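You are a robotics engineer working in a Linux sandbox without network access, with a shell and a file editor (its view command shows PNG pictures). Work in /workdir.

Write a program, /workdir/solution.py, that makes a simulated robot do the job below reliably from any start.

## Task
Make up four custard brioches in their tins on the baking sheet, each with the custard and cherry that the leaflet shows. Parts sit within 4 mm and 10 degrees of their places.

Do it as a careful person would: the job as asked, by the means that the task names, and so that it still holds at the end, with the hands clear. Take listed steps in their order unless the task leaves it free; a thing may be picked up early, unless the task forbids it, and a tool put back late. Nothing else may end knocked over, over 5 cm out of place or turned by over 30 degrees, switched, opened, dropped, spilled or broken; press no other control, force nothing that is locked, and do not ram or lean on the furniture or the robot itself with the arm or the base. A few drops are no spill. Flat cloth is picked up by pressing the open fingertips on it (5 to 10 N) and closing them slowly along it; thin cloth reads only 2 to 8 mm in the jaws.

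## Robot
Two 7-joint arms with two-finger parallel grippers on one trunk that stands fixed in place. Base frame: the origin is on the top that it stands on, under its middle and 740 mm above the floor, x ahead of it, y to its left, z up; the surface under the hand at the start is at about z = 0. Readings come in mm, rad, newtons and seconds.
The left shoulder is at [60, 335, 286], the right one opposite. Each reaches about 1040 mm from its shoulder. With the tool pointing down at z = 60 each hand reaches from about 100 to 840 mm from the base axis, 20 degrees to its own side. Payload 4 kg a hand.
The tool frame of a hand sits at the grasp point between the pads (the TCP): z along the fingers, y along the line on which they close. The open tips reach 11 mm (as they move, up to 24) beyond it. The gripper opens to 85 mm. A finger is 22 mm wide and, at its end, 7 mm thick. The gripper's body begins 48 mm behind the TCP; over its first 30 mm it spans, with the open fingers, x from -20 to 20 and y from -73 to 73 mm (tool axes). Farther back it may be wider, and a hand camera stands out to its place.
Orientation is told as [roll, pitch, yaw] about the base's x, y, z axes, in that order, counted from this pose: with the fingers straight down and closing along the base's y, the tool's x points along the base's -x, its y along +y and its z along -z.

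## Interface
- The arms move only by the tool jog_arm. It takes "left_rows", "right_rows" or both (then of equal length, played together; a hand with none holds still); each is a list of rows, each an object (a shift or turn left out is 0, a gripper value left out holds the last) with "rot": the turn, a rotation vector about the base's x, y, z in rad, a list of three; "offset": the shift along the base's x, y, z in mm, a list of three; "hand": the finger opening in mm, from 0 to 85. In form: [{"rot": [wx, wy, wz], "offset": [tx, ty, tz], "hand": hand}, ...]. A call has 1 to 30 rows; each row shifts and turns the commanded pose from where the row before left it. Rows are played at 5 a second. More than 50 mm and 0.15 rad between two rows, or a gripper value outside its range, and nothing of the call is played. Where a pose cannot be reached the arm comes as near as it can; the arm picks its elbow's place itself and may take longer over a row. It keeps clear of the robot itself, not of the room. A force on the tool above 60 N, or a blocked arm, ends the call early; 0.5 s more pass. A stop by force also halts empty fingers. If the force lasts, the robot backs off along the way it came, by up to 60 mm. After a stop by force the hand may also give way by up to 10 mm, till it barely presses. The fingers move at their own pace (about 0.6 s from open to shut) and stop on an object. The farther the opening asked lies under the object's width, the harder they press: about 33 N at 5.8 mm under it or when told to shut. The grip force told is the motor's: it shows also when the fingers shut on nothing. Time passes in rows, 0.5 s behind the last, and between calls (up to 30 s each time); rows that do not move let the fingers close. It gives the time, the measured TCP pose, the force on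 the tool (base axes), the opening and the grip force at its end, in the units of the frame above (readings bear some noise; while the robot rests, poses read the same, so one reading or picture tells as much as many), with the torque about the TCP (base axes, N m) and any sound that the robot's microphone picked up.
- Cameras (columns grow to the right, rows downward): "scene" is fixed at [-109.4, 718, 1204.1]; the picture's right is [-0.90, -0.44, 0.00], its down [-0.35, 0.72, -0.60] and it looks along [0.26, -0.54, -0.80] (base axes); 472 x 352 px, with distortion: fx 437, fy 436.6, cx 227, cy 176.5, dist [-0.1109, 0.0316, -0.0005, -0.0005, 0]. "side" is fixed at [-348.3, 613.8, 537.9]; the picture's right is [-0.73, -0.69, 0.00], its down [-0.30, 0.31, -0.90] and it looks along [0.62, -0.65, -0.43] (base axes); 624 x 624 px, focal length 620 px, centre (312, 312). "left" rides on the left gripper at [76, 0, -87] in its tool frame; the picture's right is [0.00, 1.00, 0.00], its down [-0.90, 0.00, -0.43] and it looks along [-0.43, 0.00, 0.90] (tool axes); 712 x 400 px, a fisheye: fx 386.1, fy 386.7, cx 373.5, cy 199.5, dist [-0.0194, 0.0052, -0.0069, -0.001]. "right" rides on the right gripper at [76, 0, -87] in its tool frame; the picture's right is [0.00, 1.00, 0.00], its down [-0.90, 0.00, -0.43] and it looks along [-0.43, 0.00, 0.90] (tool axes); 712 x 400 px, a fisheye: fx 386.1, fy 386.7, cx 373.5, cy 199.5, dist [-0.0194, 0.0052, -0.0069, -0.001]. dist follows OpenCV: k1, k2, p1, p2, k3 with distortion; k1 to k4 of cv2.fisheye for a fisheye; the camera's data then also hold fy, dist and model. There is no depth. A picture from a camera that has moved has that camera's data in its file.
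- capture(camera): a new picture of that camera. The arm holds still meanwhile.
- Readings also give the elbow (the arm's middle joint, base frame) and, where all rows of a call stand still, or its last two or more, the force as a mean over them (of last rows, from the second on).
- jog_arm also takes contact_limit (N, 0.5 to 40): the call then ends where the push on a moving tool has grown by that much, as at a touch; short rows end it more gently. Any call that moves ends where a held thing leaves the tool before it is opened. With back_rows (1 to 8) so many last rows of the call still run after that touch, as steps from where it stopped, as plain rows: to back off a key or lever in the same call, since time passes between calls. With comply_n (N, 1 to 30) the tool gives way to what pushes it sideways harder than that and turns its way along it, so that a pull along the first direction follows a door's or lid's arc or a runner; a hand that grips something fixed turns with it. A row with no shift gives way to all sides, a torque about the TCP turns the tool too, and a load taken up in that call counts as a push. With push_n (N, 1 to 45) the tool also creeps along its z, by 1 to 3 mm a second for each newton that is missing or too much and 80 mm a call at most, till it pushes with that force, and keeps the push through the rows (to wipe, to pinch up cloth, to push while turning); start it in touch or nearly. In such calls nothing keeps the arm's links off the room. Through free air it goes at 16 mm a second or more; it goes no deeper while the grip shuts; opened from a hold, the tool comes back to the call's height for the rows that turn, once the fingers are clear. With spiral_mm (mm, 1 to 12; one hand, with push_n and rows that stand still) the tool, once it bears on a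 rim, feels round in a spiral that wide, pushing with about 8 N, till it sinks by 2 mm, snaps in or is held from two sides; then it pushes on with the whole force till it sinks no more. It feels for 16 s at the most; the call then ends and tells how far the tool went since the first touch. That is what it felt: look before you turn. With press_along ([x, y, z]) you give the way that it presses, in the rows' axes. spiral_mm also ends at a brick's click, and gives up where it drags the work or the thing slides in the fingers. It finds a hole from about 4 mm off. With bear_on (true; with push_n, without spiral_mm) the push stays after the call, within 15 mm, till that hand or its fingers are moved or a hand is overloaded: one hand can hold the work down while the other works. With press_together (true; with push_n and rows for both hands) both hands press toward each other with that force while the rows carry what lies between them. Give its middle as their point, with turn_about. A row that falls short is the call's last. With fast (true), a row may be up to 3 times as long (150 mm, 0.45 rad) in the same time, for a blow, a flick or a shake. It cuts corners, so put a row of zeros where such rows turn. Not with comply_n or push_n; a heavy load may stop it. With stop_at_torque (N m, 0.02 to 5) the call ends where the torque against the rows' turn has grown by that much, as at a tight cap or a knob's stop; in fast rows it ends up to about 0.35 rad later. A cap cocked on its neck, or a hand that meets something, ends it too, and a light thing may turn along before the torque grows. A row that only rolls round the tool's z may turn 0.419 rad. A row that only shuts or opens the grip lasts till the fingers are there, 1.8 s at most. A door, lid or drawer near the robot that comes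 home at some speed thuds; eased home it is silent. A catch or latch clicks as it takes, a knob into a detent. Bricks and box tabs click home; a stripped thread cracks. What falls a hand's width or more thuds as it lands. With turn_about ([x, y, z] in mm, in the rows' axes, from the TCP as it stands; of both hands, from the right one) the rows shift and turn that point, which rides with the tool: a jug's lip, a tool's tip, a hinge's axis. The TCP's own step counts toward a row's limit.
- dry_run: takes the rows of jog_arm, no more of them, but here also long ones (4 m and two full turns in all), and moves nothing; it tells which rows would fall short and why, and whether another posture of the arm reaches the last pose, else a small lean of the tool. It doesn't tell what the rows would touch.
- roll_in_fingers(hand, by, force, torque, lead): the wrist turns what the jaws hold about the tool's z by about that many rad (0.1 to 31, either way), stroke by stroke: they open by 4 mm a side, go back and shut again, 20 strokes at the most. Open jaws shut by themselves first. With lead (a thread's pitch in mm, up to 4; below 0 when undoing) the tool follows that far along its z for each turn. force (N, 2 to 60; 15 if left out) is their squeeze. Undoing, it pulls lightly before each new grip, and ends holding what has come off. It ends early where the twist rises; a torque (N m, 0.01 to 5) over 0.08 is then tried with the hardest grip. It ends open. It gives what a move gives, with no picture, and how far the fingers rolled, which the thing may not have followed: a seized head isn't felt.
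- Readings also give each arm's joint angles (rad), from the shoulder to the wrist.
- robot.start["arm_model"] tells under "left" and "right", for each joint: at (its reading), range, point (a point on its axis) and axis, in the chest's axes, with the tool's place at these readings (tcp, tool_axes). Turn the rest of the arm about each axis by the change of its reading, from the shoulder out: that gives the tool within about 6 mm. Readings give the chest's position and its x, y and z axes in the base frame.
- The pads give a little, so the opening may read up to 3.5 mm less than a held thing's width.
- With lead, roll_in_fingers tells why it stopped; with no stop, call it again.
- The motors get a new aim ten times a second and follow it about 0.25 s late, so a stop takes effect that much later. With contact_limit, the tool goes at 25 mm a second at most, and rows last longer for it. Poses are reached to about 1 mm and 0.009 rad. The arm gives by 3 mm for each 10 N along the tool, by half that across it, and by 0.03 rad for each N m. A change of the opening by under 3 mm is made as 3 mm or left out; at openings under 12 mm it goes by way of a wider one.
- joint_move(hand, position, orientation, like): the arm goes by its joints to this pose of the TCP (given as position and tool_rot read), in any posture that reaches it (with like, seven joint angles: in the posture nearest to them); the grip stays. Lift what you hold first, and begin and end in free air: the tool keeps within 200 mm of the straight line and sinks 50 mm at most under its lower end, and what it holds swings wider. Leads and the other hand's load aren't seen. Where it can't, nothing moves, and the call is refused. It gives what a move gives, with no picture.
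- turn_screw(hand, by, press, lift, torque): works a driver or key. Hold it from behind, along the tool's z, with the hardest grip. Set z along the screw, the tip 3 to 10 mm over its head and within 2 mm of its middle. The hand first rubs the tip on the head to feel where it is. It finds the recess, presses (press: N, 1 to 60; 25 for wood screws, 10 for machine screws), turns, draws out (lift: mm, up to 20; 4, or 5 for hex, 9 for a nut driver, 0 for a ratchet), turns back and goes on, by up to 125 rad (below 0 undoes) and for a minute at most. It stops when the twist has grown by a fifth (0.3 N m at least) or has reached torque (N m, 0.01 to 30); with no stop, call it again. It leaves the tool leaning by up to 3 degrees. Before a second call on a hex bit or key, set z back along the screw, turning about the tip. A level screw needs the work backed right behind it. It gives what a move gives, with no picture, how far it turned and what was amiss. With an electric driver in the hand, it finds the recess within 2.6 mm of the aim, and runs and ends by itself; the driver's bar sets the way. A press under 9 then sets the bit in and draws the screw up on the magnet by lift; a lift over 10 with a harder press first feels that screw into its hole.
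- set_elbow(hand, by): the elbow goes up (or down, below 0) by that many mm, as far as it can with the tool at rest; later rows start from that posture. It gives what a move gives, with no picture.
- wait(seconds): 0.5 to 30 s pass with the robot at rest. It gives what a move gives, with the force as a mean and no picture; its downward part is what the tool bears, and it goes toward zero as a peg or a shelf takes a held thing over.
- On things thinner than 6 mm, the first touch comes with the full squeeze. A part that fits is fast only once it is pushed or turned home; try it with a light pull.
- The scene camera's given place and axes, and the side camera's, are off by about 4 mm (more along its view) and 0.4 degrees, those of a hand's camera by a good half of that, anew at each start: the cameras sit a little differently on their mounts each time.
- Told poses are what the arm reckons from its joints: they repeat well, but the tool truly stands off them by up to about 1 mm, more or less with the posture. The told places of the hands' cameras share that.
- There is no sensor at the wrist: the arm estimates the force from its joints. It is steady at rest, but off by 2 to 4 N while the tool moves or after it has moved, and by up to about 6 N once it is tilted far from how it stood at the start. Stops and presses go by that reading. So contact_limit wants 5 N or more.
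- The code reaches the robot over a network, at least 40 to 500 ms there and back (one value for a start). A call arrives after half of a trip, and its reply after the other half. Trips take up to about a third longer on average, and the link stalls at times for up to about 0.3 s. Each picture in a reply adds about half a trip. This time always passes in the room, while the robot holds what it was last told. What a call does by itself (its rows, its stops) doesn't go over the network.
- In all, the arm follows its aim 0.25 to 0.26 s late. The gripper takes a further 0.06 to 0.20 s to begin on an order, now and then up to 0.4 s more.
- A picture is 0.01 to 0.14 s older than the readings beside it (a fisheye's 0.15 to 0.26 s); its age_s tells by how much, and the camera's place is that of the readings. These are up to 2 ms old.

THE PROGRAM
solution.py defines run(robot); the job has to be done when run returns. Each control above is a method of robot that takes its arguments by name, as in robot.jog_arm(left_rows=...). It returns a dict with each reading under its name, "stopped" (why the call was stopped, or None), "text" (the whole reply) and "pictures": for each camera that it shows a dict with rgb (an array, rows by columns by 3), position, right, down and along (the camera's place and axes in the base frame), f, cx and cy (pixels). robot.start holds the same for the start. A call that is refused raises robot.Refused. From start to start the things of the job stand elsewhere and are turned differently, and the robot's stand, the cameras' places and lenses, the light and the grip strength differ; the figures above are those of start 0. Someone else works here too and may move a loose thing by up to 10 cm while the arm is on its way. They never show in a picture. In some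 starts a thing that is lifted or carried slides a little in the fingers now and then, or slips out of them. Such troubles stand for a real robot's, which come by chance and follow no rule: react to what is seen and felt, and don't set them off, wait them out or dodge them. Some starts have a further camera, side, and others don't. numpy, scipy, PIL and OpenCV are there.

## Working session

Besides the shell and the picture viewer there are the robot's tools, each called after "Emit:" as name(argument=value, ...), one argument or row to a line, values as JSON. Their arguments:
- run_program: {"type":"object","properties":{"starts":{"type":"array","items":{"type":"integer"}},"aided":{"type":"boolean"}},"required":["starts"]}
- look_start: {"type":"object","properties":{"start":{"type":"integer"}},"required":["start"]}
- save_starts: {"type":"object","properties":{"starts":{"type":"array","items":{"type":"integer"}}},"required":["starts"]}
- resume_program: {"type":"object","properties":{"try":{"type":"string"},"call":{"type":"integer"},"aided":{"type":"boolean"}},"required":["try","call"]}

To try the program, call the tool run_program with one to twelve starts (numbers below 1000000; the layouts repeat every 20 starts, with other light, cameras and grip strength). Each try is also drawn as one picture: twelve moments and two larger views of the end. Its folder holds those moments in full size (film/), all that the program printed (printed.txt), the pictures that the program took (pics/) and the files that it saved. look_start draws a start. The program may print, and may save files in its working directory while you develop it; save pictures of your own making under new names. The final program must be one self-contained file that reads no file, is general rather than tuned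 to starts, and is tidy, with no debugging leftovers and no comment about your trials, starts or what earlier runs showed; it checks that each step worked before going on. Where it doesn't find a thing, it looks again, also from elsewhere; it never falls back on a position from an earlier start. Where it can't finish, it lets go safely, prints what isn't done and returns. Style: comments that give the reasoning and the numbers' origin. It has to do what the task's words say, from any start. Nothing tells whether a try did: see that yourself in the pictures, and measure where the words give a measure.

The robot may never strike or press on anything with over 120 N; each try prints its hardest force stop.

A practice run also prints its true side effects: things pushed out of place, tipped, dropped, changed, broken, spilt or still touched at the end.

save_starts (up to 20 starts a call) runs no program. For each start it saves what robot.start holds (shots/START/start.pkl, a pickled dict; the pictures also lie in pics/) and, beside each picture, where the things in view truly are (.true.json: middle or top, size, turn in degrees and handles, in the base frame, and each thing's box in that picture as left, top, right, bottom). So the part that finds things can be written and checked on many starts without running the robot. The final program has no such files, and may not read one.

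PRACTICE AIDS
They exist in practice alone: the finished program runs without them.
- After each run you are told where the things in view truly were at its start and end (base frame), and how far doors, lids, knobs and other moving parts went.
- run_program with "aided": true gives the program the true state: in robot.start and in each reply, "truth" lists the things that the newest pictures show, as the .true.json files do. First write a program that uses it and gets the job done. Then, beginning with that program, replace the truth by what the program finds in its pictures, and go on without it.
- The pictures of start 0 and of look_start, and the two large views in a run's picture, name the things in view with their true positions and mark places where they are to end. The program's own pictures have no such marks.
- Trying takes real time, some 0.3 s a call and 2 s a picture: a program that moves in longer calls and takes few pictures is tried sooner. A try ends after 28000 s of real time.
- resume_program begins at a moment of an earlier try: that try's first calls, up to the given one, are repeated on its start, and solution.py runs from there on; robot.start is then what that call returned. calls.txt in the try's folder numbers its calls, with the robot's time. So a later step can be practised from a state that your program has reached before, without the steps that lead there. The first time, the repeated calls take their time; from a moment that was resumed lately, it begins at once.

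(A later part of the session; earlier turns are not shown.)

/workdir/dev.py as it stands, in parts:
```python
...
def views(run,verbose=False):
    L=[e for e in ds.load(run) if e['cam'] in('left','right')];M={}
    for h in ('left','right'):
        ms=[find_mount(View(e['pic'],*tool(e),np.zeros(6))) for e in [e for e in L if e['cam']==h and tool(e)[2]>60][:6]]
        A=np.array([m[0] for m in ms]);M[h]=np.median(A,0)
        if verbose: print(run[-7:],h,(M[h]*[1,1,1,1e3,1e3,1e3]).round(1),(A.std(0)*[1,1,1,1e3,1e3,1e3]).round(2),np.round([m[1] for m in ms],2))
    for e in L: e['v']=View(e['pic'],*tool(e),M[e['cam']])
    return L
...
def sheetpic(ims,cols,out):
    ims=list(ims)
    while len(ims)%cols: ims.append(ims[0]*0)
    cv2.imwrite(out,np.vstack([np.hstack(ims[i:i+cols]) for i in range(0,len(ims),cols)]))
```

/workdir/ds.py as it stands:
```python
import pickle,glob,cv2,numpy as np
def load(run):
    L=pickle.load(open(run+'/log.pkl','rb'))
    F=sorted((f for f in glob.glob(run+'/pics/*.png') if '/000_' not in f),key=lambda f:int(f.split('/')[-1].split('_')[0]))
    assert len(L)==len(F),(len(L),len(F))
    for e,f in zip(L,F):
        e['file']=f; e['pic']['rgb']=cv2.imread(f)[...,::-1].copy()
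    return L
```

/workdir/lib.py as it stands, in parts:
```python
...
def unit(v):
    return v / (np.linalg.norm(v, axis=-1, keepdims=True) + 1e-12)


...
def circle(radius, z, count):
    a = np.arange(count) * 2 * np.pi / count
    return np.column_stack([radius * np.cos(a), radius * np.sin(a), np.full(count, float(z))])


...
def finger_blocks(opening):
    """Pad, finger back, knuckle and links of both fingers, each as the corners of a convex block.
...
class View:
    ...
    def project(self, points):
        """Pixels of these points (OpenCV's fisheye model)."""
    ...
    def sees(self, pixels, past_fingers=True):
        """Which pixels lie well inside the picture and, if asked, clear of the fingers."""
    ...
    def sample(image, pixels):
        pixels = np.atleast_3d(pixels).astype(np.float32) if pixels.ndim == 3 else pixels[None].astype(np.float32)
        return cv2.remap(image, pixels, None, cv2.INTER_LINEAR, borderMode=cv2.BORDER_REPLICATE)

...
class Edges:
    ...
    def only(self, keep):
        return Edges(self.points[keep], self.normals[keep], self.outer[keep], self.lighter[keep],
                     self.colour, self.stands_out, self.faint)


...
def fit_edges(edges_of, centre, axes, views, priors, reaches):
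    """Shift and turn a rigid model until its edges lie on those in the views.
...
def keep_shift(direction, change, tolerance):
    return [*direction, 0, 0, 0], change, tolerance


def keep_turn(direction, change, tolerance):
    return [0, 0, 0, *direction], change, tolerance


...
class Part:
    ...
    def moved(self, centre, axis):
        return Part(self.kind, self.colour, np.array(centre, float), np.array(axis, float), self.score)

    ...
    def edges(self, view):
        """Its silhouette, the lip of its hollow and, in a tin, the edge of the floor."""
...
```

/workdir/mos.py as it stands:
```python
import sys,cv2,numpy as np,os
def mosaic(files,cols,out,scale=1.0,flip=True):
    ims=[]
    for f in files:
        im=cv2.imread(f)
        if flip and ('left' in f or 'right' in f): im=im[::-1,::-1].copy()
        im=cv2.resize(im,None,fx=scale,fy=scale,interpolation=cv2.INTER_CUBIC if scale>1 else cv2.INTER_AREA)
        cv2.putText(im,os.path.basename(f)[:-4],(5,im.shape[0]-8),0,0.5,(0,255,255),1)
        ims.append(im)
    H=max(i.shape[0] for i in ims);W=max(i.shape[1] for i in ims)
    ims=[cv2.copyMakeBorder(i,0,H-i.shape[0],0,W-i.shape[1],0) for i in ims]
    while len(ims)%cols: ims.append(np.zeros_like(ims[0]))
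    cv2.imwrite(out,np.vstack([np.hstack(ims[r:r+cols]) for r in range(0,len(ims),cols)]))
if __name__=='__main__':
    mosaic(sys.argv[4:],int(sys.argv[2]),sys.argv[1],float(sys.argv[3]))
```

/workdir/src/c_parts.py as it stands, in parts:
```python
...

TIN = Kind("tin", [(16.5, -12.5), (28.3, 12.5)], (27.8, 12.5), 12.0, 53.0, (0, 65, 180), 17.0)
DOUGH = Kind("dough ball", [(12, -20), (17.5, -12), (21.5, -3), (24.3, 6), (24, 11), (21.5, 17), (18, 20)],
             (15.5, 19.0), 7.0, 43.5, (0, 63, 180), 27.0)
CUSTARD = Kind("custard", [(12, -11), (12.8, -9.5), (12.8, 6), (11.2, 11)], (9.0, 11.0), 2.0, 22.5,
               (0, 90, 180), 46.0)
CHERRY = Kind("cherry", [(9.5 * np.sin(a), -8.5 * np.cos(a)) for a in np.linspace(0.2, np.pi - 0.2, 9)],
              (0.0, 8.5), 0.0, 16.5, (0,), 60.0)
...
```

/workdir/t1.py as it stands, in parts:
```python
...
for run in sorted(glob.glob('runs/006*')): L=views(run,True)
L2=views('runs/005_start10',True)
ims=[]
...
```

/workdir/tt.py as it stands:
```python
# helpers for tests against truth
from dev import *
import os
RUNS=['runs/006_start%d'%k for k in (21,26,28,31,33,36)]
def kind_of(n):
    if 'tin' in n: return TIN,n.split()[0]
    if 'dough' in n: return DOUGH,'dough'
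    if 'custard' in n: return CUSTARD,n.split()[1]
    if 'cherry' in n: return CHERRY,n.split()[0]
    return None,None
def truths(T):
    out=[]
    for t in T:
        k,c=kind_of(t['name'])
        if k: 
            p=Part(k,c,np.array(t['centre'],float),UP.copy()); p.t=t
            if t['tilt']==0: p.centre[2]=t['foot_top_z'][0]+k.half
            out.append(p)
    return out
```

```bash
cd /workdir && python3 - <<'E'
s=open('src/c_parts.py').read()
s=s.replace("[(16.5, -12.5), (28.3, 12.5)], (27.8, 12.5)","[(17.7, -12.5), (28.4, 12.5)], (28.2, 12.5)")
s=s.replace("[(12, -20), (17.5, -12), (21.5, -3), (24.3, 6), (24, 11), (21.5, 17), (18, 20)]","[(12.5, -20), (17.6, -12), (22, -3), (24.4, 6), (24.1, 11), (21.6, 17), (18.5, 20)]").replace("(15.5, 19.0)","(15.3, 19.0)")
s=s.replace("[(12, -11), (12.8, -9.5), (12.8, 6), (11.2, 11)]","[(11.6, -11), (12.4, -9.5), (12.7, 6), (10.8, 11)]")
s=s.replace("9.5 * np.sin(a)","9.3 * np.sin(a)")
open('src/c_parts.py','w').write(s)
import ds
L=ds.load('runs/005_start10')
print(' '.join('%s:%s'%(e['file'].split('/')[-1][:-4],e['tag'].split()[0] if e['tag'] else '') for e in L))
E
```

```text
004_left:hover 009_left:around 014_left:over 020_left:near 025_left:down 029_left:after 033_left:hover 036_left:around 041_left:over 047_left:near 050_left:down 054_left:after 058_left:hover 061_left:around 066_left:over 069_left:near 071_left:down 075_left:after 079_left:hover 084_left:around 089_left:over 092_left:near 094_left:down 097_left:after 101_left:hover 107_left:around 112_left:over 116_left:near 122_left:down 125_left:after 129_left:hover 135_left:around 139_left:over 143_left:near 148_left:down 152_left:after 155_right:hover 159_right:around 163_right:over 166_right:near 168_right:down 171_right:after 175_right:hover 177_right:around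 181_right:over 187_right:near 189_right:down 192_right:after 196_right:hover 198_right:around 202_right:over 206_right:near 210_right:down 213_right:after 216_right:hover 222_right:around 226_right:over 229_right:near 232_right:down 236_right:after 239_right:hover 242_right:around 247_right:over 252_right:near 255_right:down 258_right:after 262_right:hover 267_right:around 271_right:over 273_right:near 277_right:down 281_right:after 284_right:hover 289_right:around 294_right:over 299_right:near 303_right:down 306_right:after 310_right:hover 315_right:around 319_right:over 321_right:near 324_right:down 327_right:after 331_right:hover 336_right:around 340_right:over 344_right:near 347_right:down 351_right:after 354_right:hover 358_right:around 362_right:over 367_right:near 372_right:down 375_right:after 378_left:end 380_left:end
```

```bash
cd /workdir && python3 mos.py m0.png 2 1 runs/005_start10/pics/{066,069,139,143,226,229,340,344}_*.png
```

```text
(no output)
```

View /workdir/m0.png

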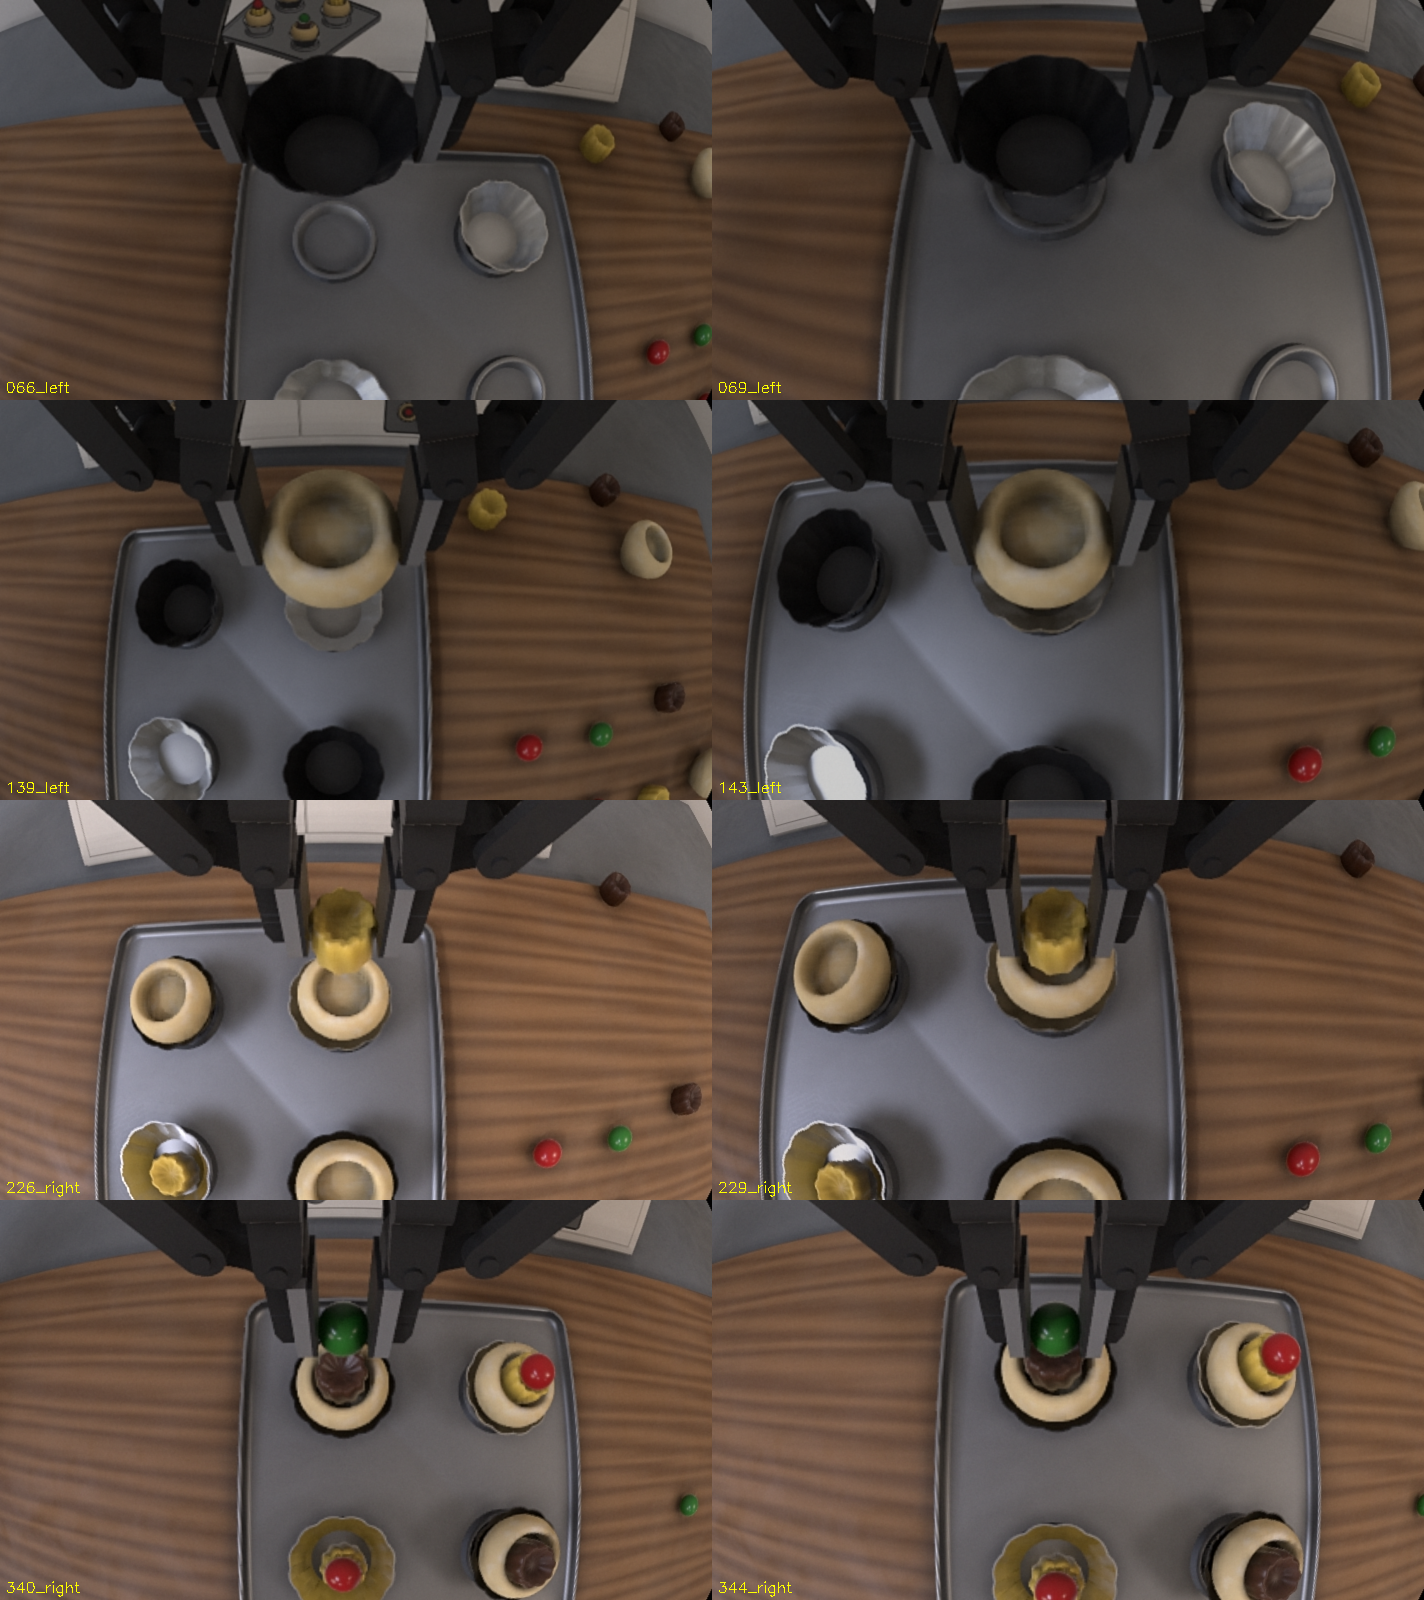

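```bash
cd /workdir && cat > t4.py <<'E'
from tt import *
ims=[]
for run in RUNS:
    for e in views(run):
        v=e['v'];P=truths(e['truth'])
        for p in P:
            if p.kind is not CUSTARD or (p.t['tilt']==0): continue
            d=np.linalg.norm(p.centre-v.eye)
            if d>300: continue
            u=v.project(p.centre+p.kind.cloud)
            if v.sees(u).mean()<0.9: continue
            S=4;im=cv2.resize(v.picture['rgb'][...,::-1],None,fx=S,fy=S,interpolation=cv2.INTER_CUBIC)
            u=(v.project(p.centre)*S).astype(int);R=int(p.kind.radius*386/d*S*1.7)
            im=cv2.copyMakeBorder(im,R,R,R,R,0)[u[1]:u[1]+2*R,u[0]:u[0]+2*R]
            im=cv2.resize(im,(240,240),interpolation=cv2.INTER_AREA)[::-1,::-1]
            im=np.clip(im*1.6,0,255).astype(np.uint8).copy()
            cv2.putText(im,'%s %s t%d d%d'%(run[-2:],e['file'].split('/')[-1][:3],p.t['tilt'],d),(2,14),0,0.45,(0,255,255),1)
            ims.append(im)
sheetpic(ims,6,'m0.png')
E
python3 t4.py
```

```text
(no output)
```

View /workdir/m0.png

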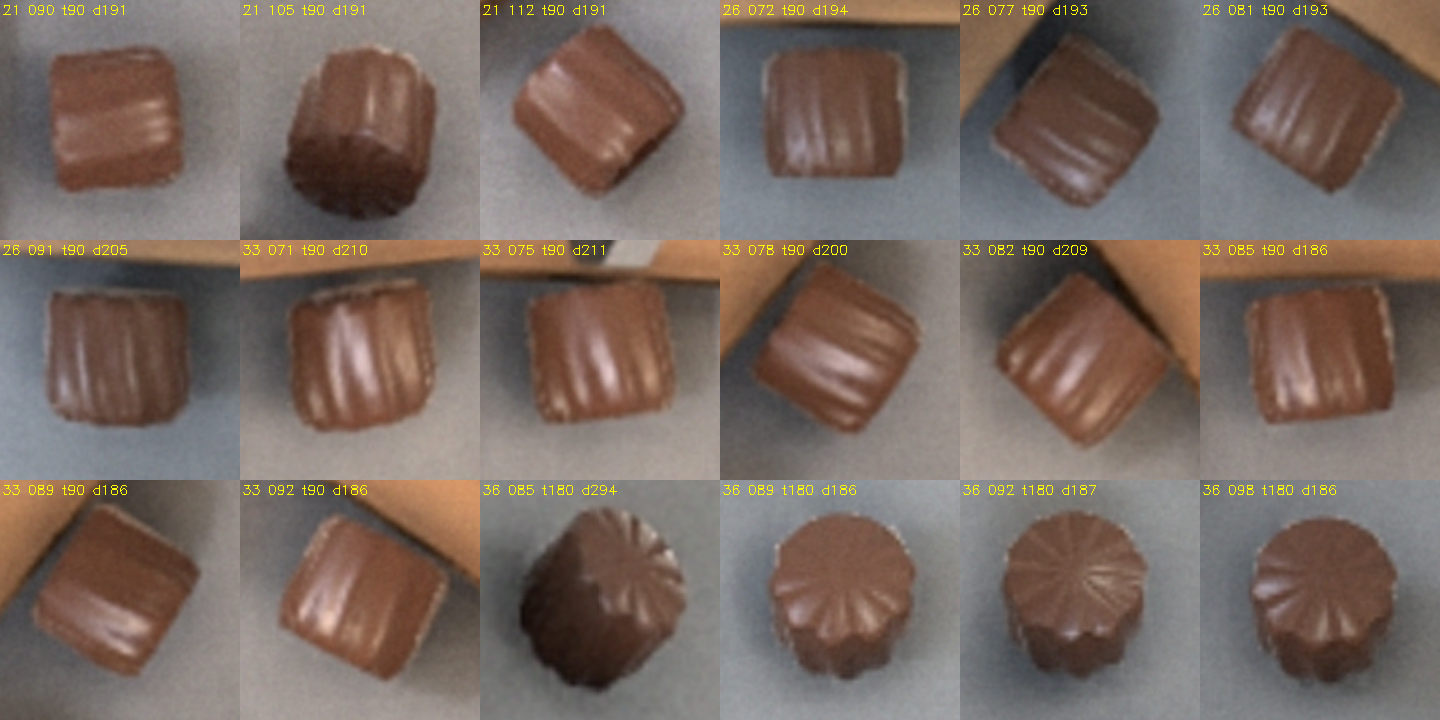

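```bash
cd /workdir && cat > t5.py <<'E'
from tt import *
ims=[];rows=[]
for run in RUNS+['runs/005_start10']:
    for e in views(run):
        v=e['v'];P=truths(e['truth'])
        for p in P:
            if p.kind is not CUSTARD or (p.t['tilt'] not in(0,180)) or p.t['foot_top_z'][0]>13: continue
            d=np.linalg.norm(p.centre-v.eye)
            s=p.centre-v.eye;ang=np.degrees(np.arccos(-s[2]/d))
            if d>215 or ang<15 or ang>48: continue
            if run[-2:]=='10' and e['tag'].split()[0] not in('hover','around'): continue
            u=v.project(p.centre+p.kind.cloud)
            if v.sees(u).mean()<0.9: continue
            if p.t['tilt']: p.centre[2]=11
            def eo(c,A,view):
                q=p.moved(c,A[:,2]);ed=q.edges(view);ed.faint=0.06;return ed.only(view.sees(view.project(ed.points)))
            def pr(c,A):
                w=np.cross(A[:,2],UP)
                return [keep_shift(UP,p.centre[2]-c[2],0.05)]+[keep_turn(k,w@k,0.001) for k in np.eye(3)]
            c,A,seen,found=fit_edges(eo,p.centre,np.eye(3),[v],pr,(3,2,1.5,1.5))
            h=unit(-s*[1,1,0]);g=np.linspace(-15,15,120)
            pts=c+11*UP+g[:,None,None]*h+g[None,:,None]*np.cross(UP,h)
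            im=v.sample(v.picture['rgb'],v.project(pts)).astype(float)
            im=np.clip(im*130/im[30:90,30:90].max(2).mean(),0,255).astype(np.uint8)[...,::-1].copy()
            cv2.putText(im,'%s a%d d%d %s'%(run[-2:],ang,d,'UD' if p.t['tilt'] else ''),(2,10),0,0.35,(0,255,255),1)
            ims.append((p.colour,p.t['tilt'],ang,im))
ims.sort(key=lambda t:t[:3])
sheetpic([cv2.resize(i[3],(160,160)) for i in ims],9,'m0.png')
E
python3 t5.py
```

```text
(no output)
```

View /workdir/m0.png

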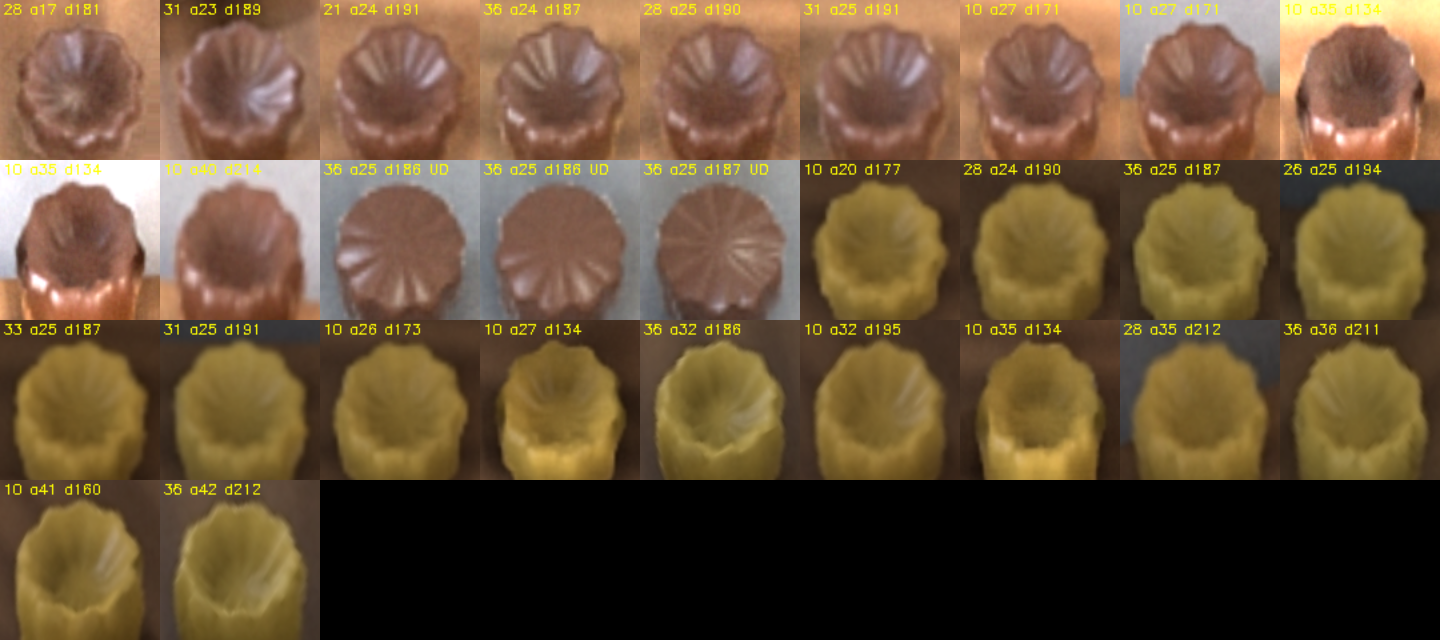

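```bash
cd /workdir && python3 - <<'E'
s=open('t5.py').read()
s=s.replace("            im=np.clip(im*130","""            D=im[...,0]-im[...,2]; rr=np.hypot(g[:,None],g[None]); near=g[:,None]/np.maximum(rr,1e-6)
            prof=[np.median(D[(abs(rr-r)<0.7)&(near>0.5)]) for r in range(1,14)]
            inner=np.median(D[(rr<7.5)&(g[:,None]>-1)]); rim=np.median(D[(abs(rr-10.3)<1)&(near>0.2)])
            G=im[...,0]
            print(p.colour[:4],p.t['tilt'],'%2d %3d'%(ang,d),np.round(np.array(prof)/inner,2),'%.2f %.2f'%(rim/inner, np.median(G[(abs(rr-10.3)<1)&(near>0.2)])/np.median(G[(rr<7.5)&(g[:,None]>-1)])))
            im=np.clip(im*130""")
open('t5.py','w').write("import numpy; numpy.set_printoptions(linewidth=200)\n"+s)
E
python3 t5.py | sort
```

```text
choc 0 17 181 [1.   1.04 1.   1.   0.96 0.96 1.04 1.12 1.21 1.25 1.25 1.25 1.29] 1.29 1.28
choc 0 23 189 [1.05 0.95 0.88 0.8  0.85 0.95 1.05 1.15 1.27 1.35 1.55 1.7  1.75] 1.35 1.27
choc 0 24 187 [1.   1.05 1.05 1.02 1.05 1.   1.   1.05 1.18 1.32 1.36 1.45 1.5 ] 1.27 1.34
choc 0 24 191 [1.   1.04 1.04 1.04 1.   1.   1.04 1.08 1.23 1.27 1.31 1.35 1.38] 1.27 1.26
choc 0 25 190 [1.04 1.04 1.08 1.08 1.08 1.04 1.04 1.08 1.15 1.23 1.27 1.31 1.35] 1.23 1.29
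choc 0 25 191 [1.06 1.08 1.04 1.04 1.04 1.   0.96 1.   1.17 1.25 1.33 1.4  1.46] 1.25 1.28
choc 0 27 171 [1.04 1.04 1.04 1.04 1.   1.   1.   1.04 1.2  1.3  1.43 1.48 1.52] 1.35 1.40
choc 0 27 171 [1.05 1.09 1.09 1.05 1.   0.95 0.95 1.05 1.23 1.36 1.45 1.55 1.59] 1.41 1.35
choc 0 35 134 [0.86 0.86 0.93 1.   1.07 1.14 1.14 1.21 1.5  1.71 1.86 2.07 2.14] 1.64 1.73
choc 0 35 134 [0.91 0.94 1.   1.   1.03 1.   1.   1.06 1.29 1.47 1.59 1.71 1.82] 1.41 1.53
choc 0 40 214 [0.95 0.95 1.   1.   1.   1.   1.   1.   1.14 1.23 1.36 1.36 1.41] 1.27 1.33
choc 180 25 186 [0.96 0.96 1.   1.   1.   1.   1.   0.96 0.96 1.   0.96 0.94 0.89] 0.96 1.05
choc 180 25 186 [1.03 1.03 1.03 1.   1.   1.   0.97 0.97 0.97 0.94 0.94 0.91 0.82] 0.94 1.06
choc 180 25 187 [1.04 1.   0.96 1.   1.   1.   0.96 0.96 0.96 0.96 0.93 0.82 0.71] 0.96 1.00
vani 0 20 177 [1.03 1.03 1.03 1.02 1.01 1.   1.03 1.1  1.2  1.27 1.27 1.21 1.12] 1.26 1.30
vani 0 24 190 [1.03 1.02 1.02 1.01 1.   0.98 0.98 1.03 1.11 1.17 1.18 1.16 1.1 ] 1.17 1.23
vani 0 25 187 [1.03 1.02 1.   0.99 0.98 0.96 0.96 1.02 1.12 1.21 1.23 1.21 1.14] 1.22 1.27
vani 0 25 187 [1.03 1.02 1.01 1.   0.99 0.98 0.99 1.03 1.12 1.19 1.2  1.16 1.09] 1.18 1.22
vani 0 25 191 [1.06 1.04 1.02 1.   0.97 0.95 0.94 1.   1.1  1.16 1.18 1.16 1.11] 1.17 1.21
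vani 0 25 194 [1.04 1.02 1.01 1.   0.99 0.98 0.98 1.01 1.08 1.15 1.2  1.19 1.12] 1.17 1.24
vani 0 26 173 [1.05 1.03 1.01 1.   0.99 0.97 0.97 1.01 1.09 1.16 1.17 1.16 1.11] 1.17 1.22
vani 0 27 134 [0.95 0.98 1.   1.01 1.02 1.02 1.04 1.09 1.2  1.29 1.34 1.34 1.27] 1.28 1.37
vani 0 32 186 [1.1  1.1  1.07 1.02 0.99 0.98 1.   1.07 1.21 1.27 1.19 1.12 1.08] 1.24 1.20
vani 0 32 195 [1.06 1.06 1.04 1.03 1.01 1.01 1.   1.04 1.14 1.23 1.23 1.2  1.14] 1.21 1.22
vani 0 35 134 [0.91 0.97 1.03 1.03 1.03 1.01 1.01 1.01 1.2  1.33 1.41 1.38 1.36] 1.28 1.43
vani 0 35 212 [0.99 0.99 0.99 1.   0.99 0.99 0.99 1.01 1.1  1.2  1.21 1.17 1.13] 1.20 1.25
vani 0 36 211 [0.99 1.   1.   1.01 1.01 1.02 1.03 1.03 1.1  1.17 1.17 1.1  1.06] 1.17 1.20
vani 0 41 160 [1.   1.02 1.02 1.01 1.01 1.04 1.05 1.08 1.19 1.26 1.25 1.2  1.16] 1.26 1.24
vani 0 42 212 [1.04 1.02 1.01 0.98 0.95 0.95 0.96 1.01 1.09 1.14 1.14 1.1  1.06] 1.15 1.17
```

```bash
cd /workdir && cat > t6.py <<'E'
from tt import *
xs=np.arange(660,60,-2.0);ys=np.arange(700,-780,-2.0)
ims=[]
for run in RUNS[:6]:
    V=[e['v'] for e in views(run) if e['tag'].startswith('survey')]
    G=np.stack([*np.meshgrid(xs,ys,indexing='ij'),np.full((len(xs),len(ys)),0.)],-1)
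    acc=0;W=1e-12
    for v in V:
        u=v.project(G);s=G-v.eye;w=(v.sees(u)*(s[...,2]**2/np.sum(s*s,-1))**6/s[...,2]**4)[...,None]*1e10
        acc=acc+w*v.sample(v.rgb,u);W=W+w
    im=(acc/W).astype(np.uint8)[...,::-1].copy()
    for x in range(100,660,100): cv2.line(im,(0,(660-x)//2),(10,(660-x)//2),(0,255,255))
    for y in range(-700,700,100): cv2.line(im,((700-y)//2,0),((700-y)//2,10+10*(y==0)),(0,255,255))
    ims.append(im)
sheetpic(ims,2,'m0.png')
E
python3 t6.py; grep -A0 "sheet" tab.txt | cut -c1-80 | sed -n '2p;7p;9p;12p;14p;17p'
```

```text
--
    ringed baking sheet [345.0, 100.0, 19.0] [220.0, 220.0, 13.0] -90.0 0 [12.0,
    ringed baking sheet [314.0, -69.0, 19.0] [220.0, 220.0, 13.0] -89.0 0 [12.0,
--
--
    ringed baking sheet [338.0, -151.0, 19.0] [220.0, 220.0, 13.0] -90.0 0 [12.0
```

View /workdir/m0.png

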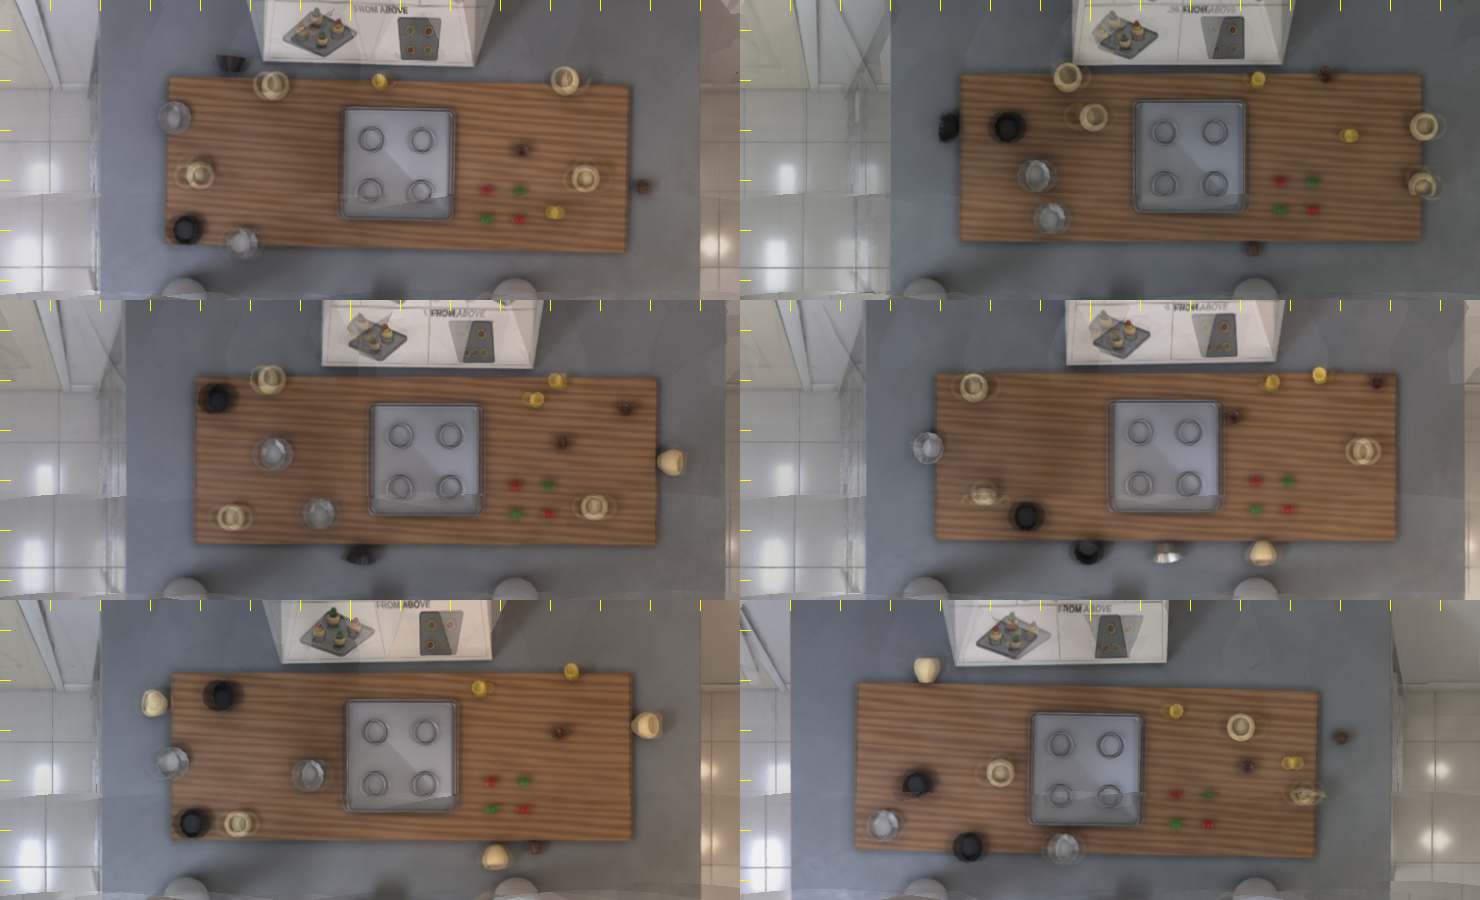

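```bash
cd /workdir && cat > t7.py <<'E'
from tt import *
ims=[]
for run,x0,yc in ((RUNS[0],532,-38),(RUNS[5],533,58)):
  V=[e['v'] for e in views(run) if e['tag'].startswith('survey')]
  for lean in (25,30,35):
    a=np.radians(lean);ss=np.arange(340,-20,-2.0);ys=np.arange(260,-260,-2.0)+yc
    G=np.array([x0,0,0])+ss[:,None,None]*np.array([np.sin(a),0,np.cos(a)])+ys[None,:,None]*np.array([0,1,0])
    acc=0;W=1e-12
    for v in V:
        u=v.project(G);w=v.sees(u)[...,None]*1.0
        acc=acc+w*v.sample(v.rgb,u);W=W+w
    ims.append(cv2.resize((acc/W).astype(np.uint8)[...,::-1].copy(),None,fx=1.8,fy=1.8))
sheetpic(ims,3,'m0.png')
E
python3 t7.py; python3 - <<'E'
import pickle,glob,cv2,numpy as np
ims=[]
for k in range(20):
    f=glob.glob('/workdir/shots/%d/pics/*side.png'%k)
    if f: ims.append(cv2.imread(f[0]))
print(len(ims))
cv2.imwrite('/workdir/m1.png',np.vstack([np.hstack(ims[0:2]),np.hstack(ims[2:4])]))
E
```

```text
20
```

View /workdir/m0.png

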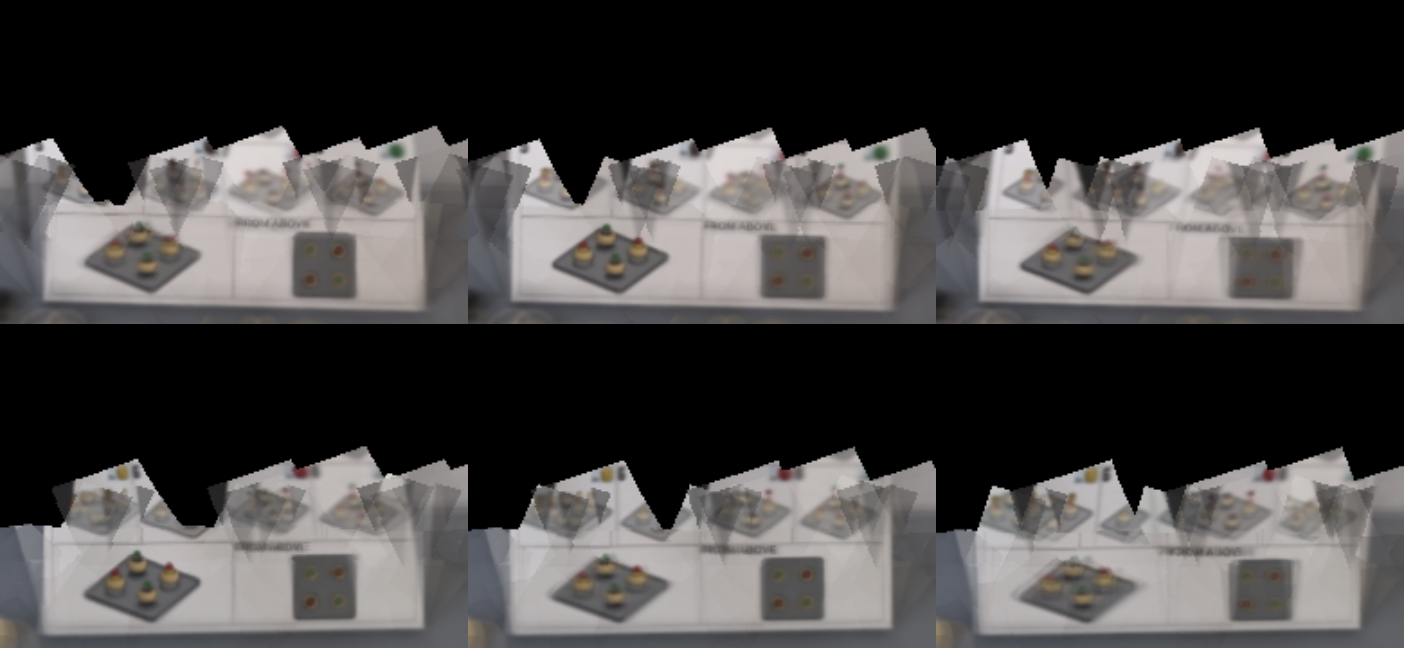

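View /workdir/m1.png

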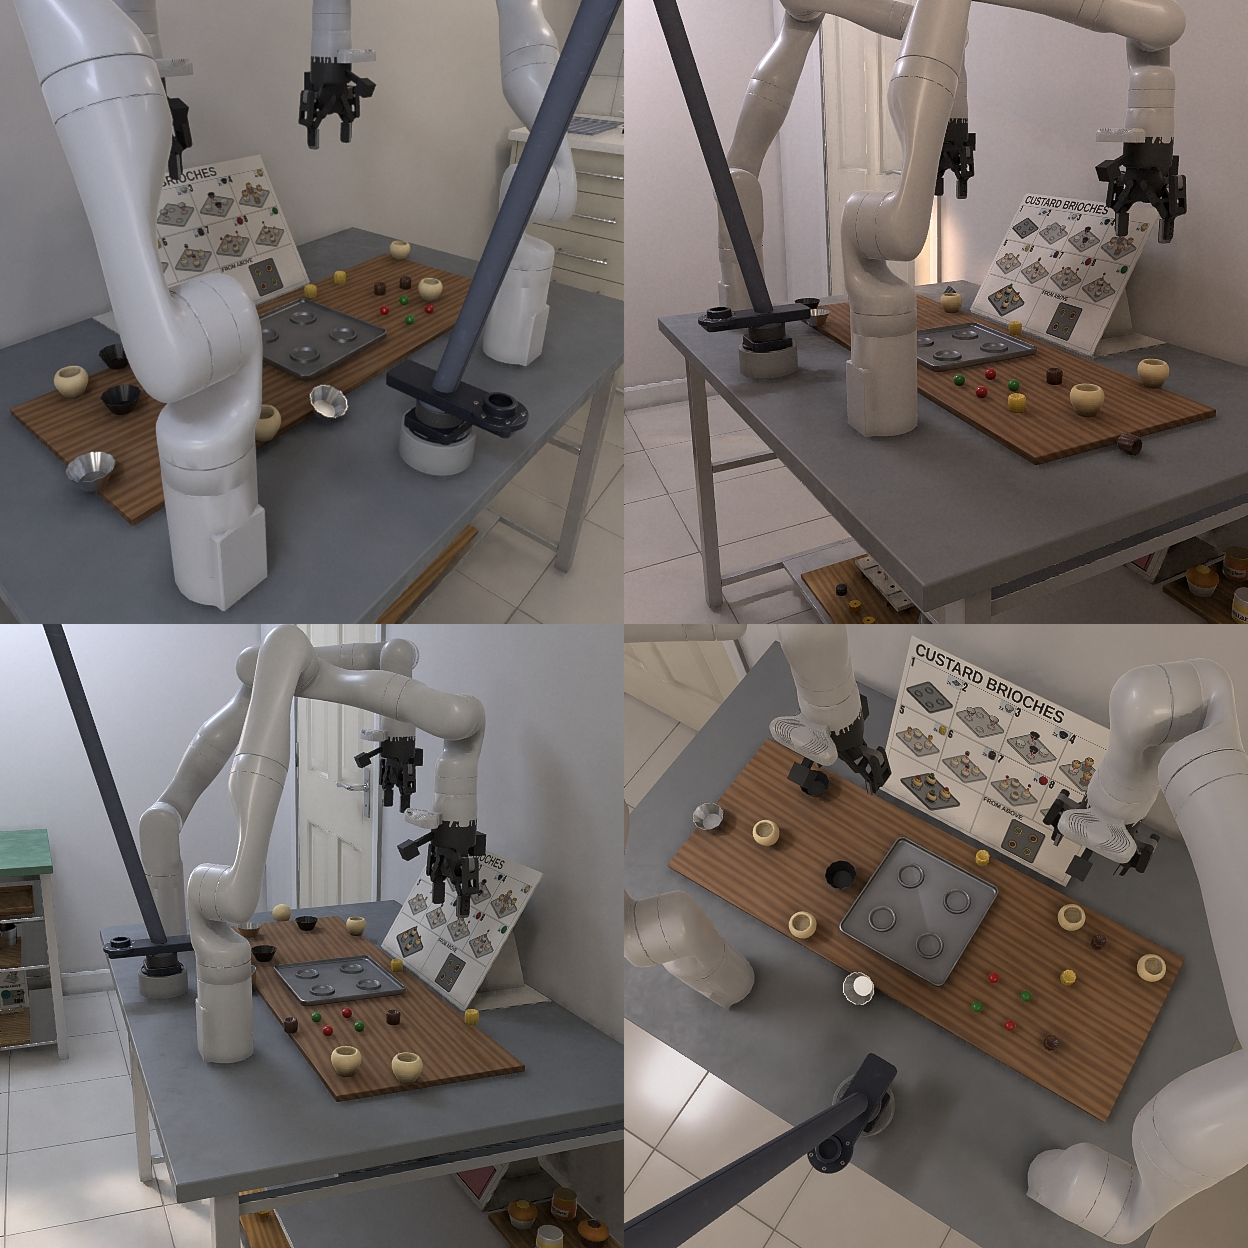

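```bash
cd /workdir && cat > t8.py <<'E'
from tt import *
import itertools
def box(x,y,z): return np.array(list(itertools.product(x,y,z)),float)
cam=CAMERA_AT+box((-17,17),(-17,17),(-32,2))@np.array([[.902,0,.431],[0,1,0],[-.431,0,.902]])
B=finger_blocks(85)+[box((-20,20),(-73,73),(-78,-48)),np.vstack([circle(40,-78,16),circle(40,-150,16)]),np.vstack([circle(47,-150,16),circle(47,-310,16)]),cam,box((30,85),(-45,45),(-175,-145))]
ims=[]
for k in range(20):
    S=pickle.load(open('shots/%d/start.pkl'%k,'rb'));p=S['pictures']['side']
    for h in('left','right'):
        at=np.array(S[h+'_position']);A=Rotation.from_euler('xyz',S[h+'_tool_rot']).as_matrix()@DOWN_AXES
        def pj(P):
            q=(P-p['position'])@np.array([p['right'],p['down'],p['along']]).T;return q[...,:2]/q[...,2:]*p['f']+[p['cx'],p['cy']]
        d=np.linalg.norm(at-p['position']);c=pj(at+A@[20,0,-80]);R=int(140*p['f']/d)
        if d>1000 or min(c)<R*.7 or max(c)>624-R*.7: continue
        s=5;im=cv2.resize(p['rgb'][...,::-1],None,fx=s,fy=s,interpolation=cv2.INTER_CUBIC);im=np.clip(im*1.5,0,255).astype(np.uint8)
        for b in B: cv2.polylines(im,[cv2.convexHull(((pj(at+b@A.T)+.5)*s).astype(np.int32))],True,(0,255,0),1)
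        im=cv2.copyMakeBorder(im,R*s,R*s,R*s,R*s,0);u=(c*s).astype(int)
        ims.append((d,cv2.resize(im[u[1]:u[1]+2*R*s,u[0]:u[0]+2*R*s],(480,480),interpolation=cv2.INTER_AREA)))
ims.sort(key=lambda t:t[0]);print([int(i[0]) for i in ims])
sheetpic([i[1] for i in ims[:9]],3,'m0.png')
E
python3 t8.py
```

```text
[665, 860, 863, 870, 905, 955, 959, 972]
```

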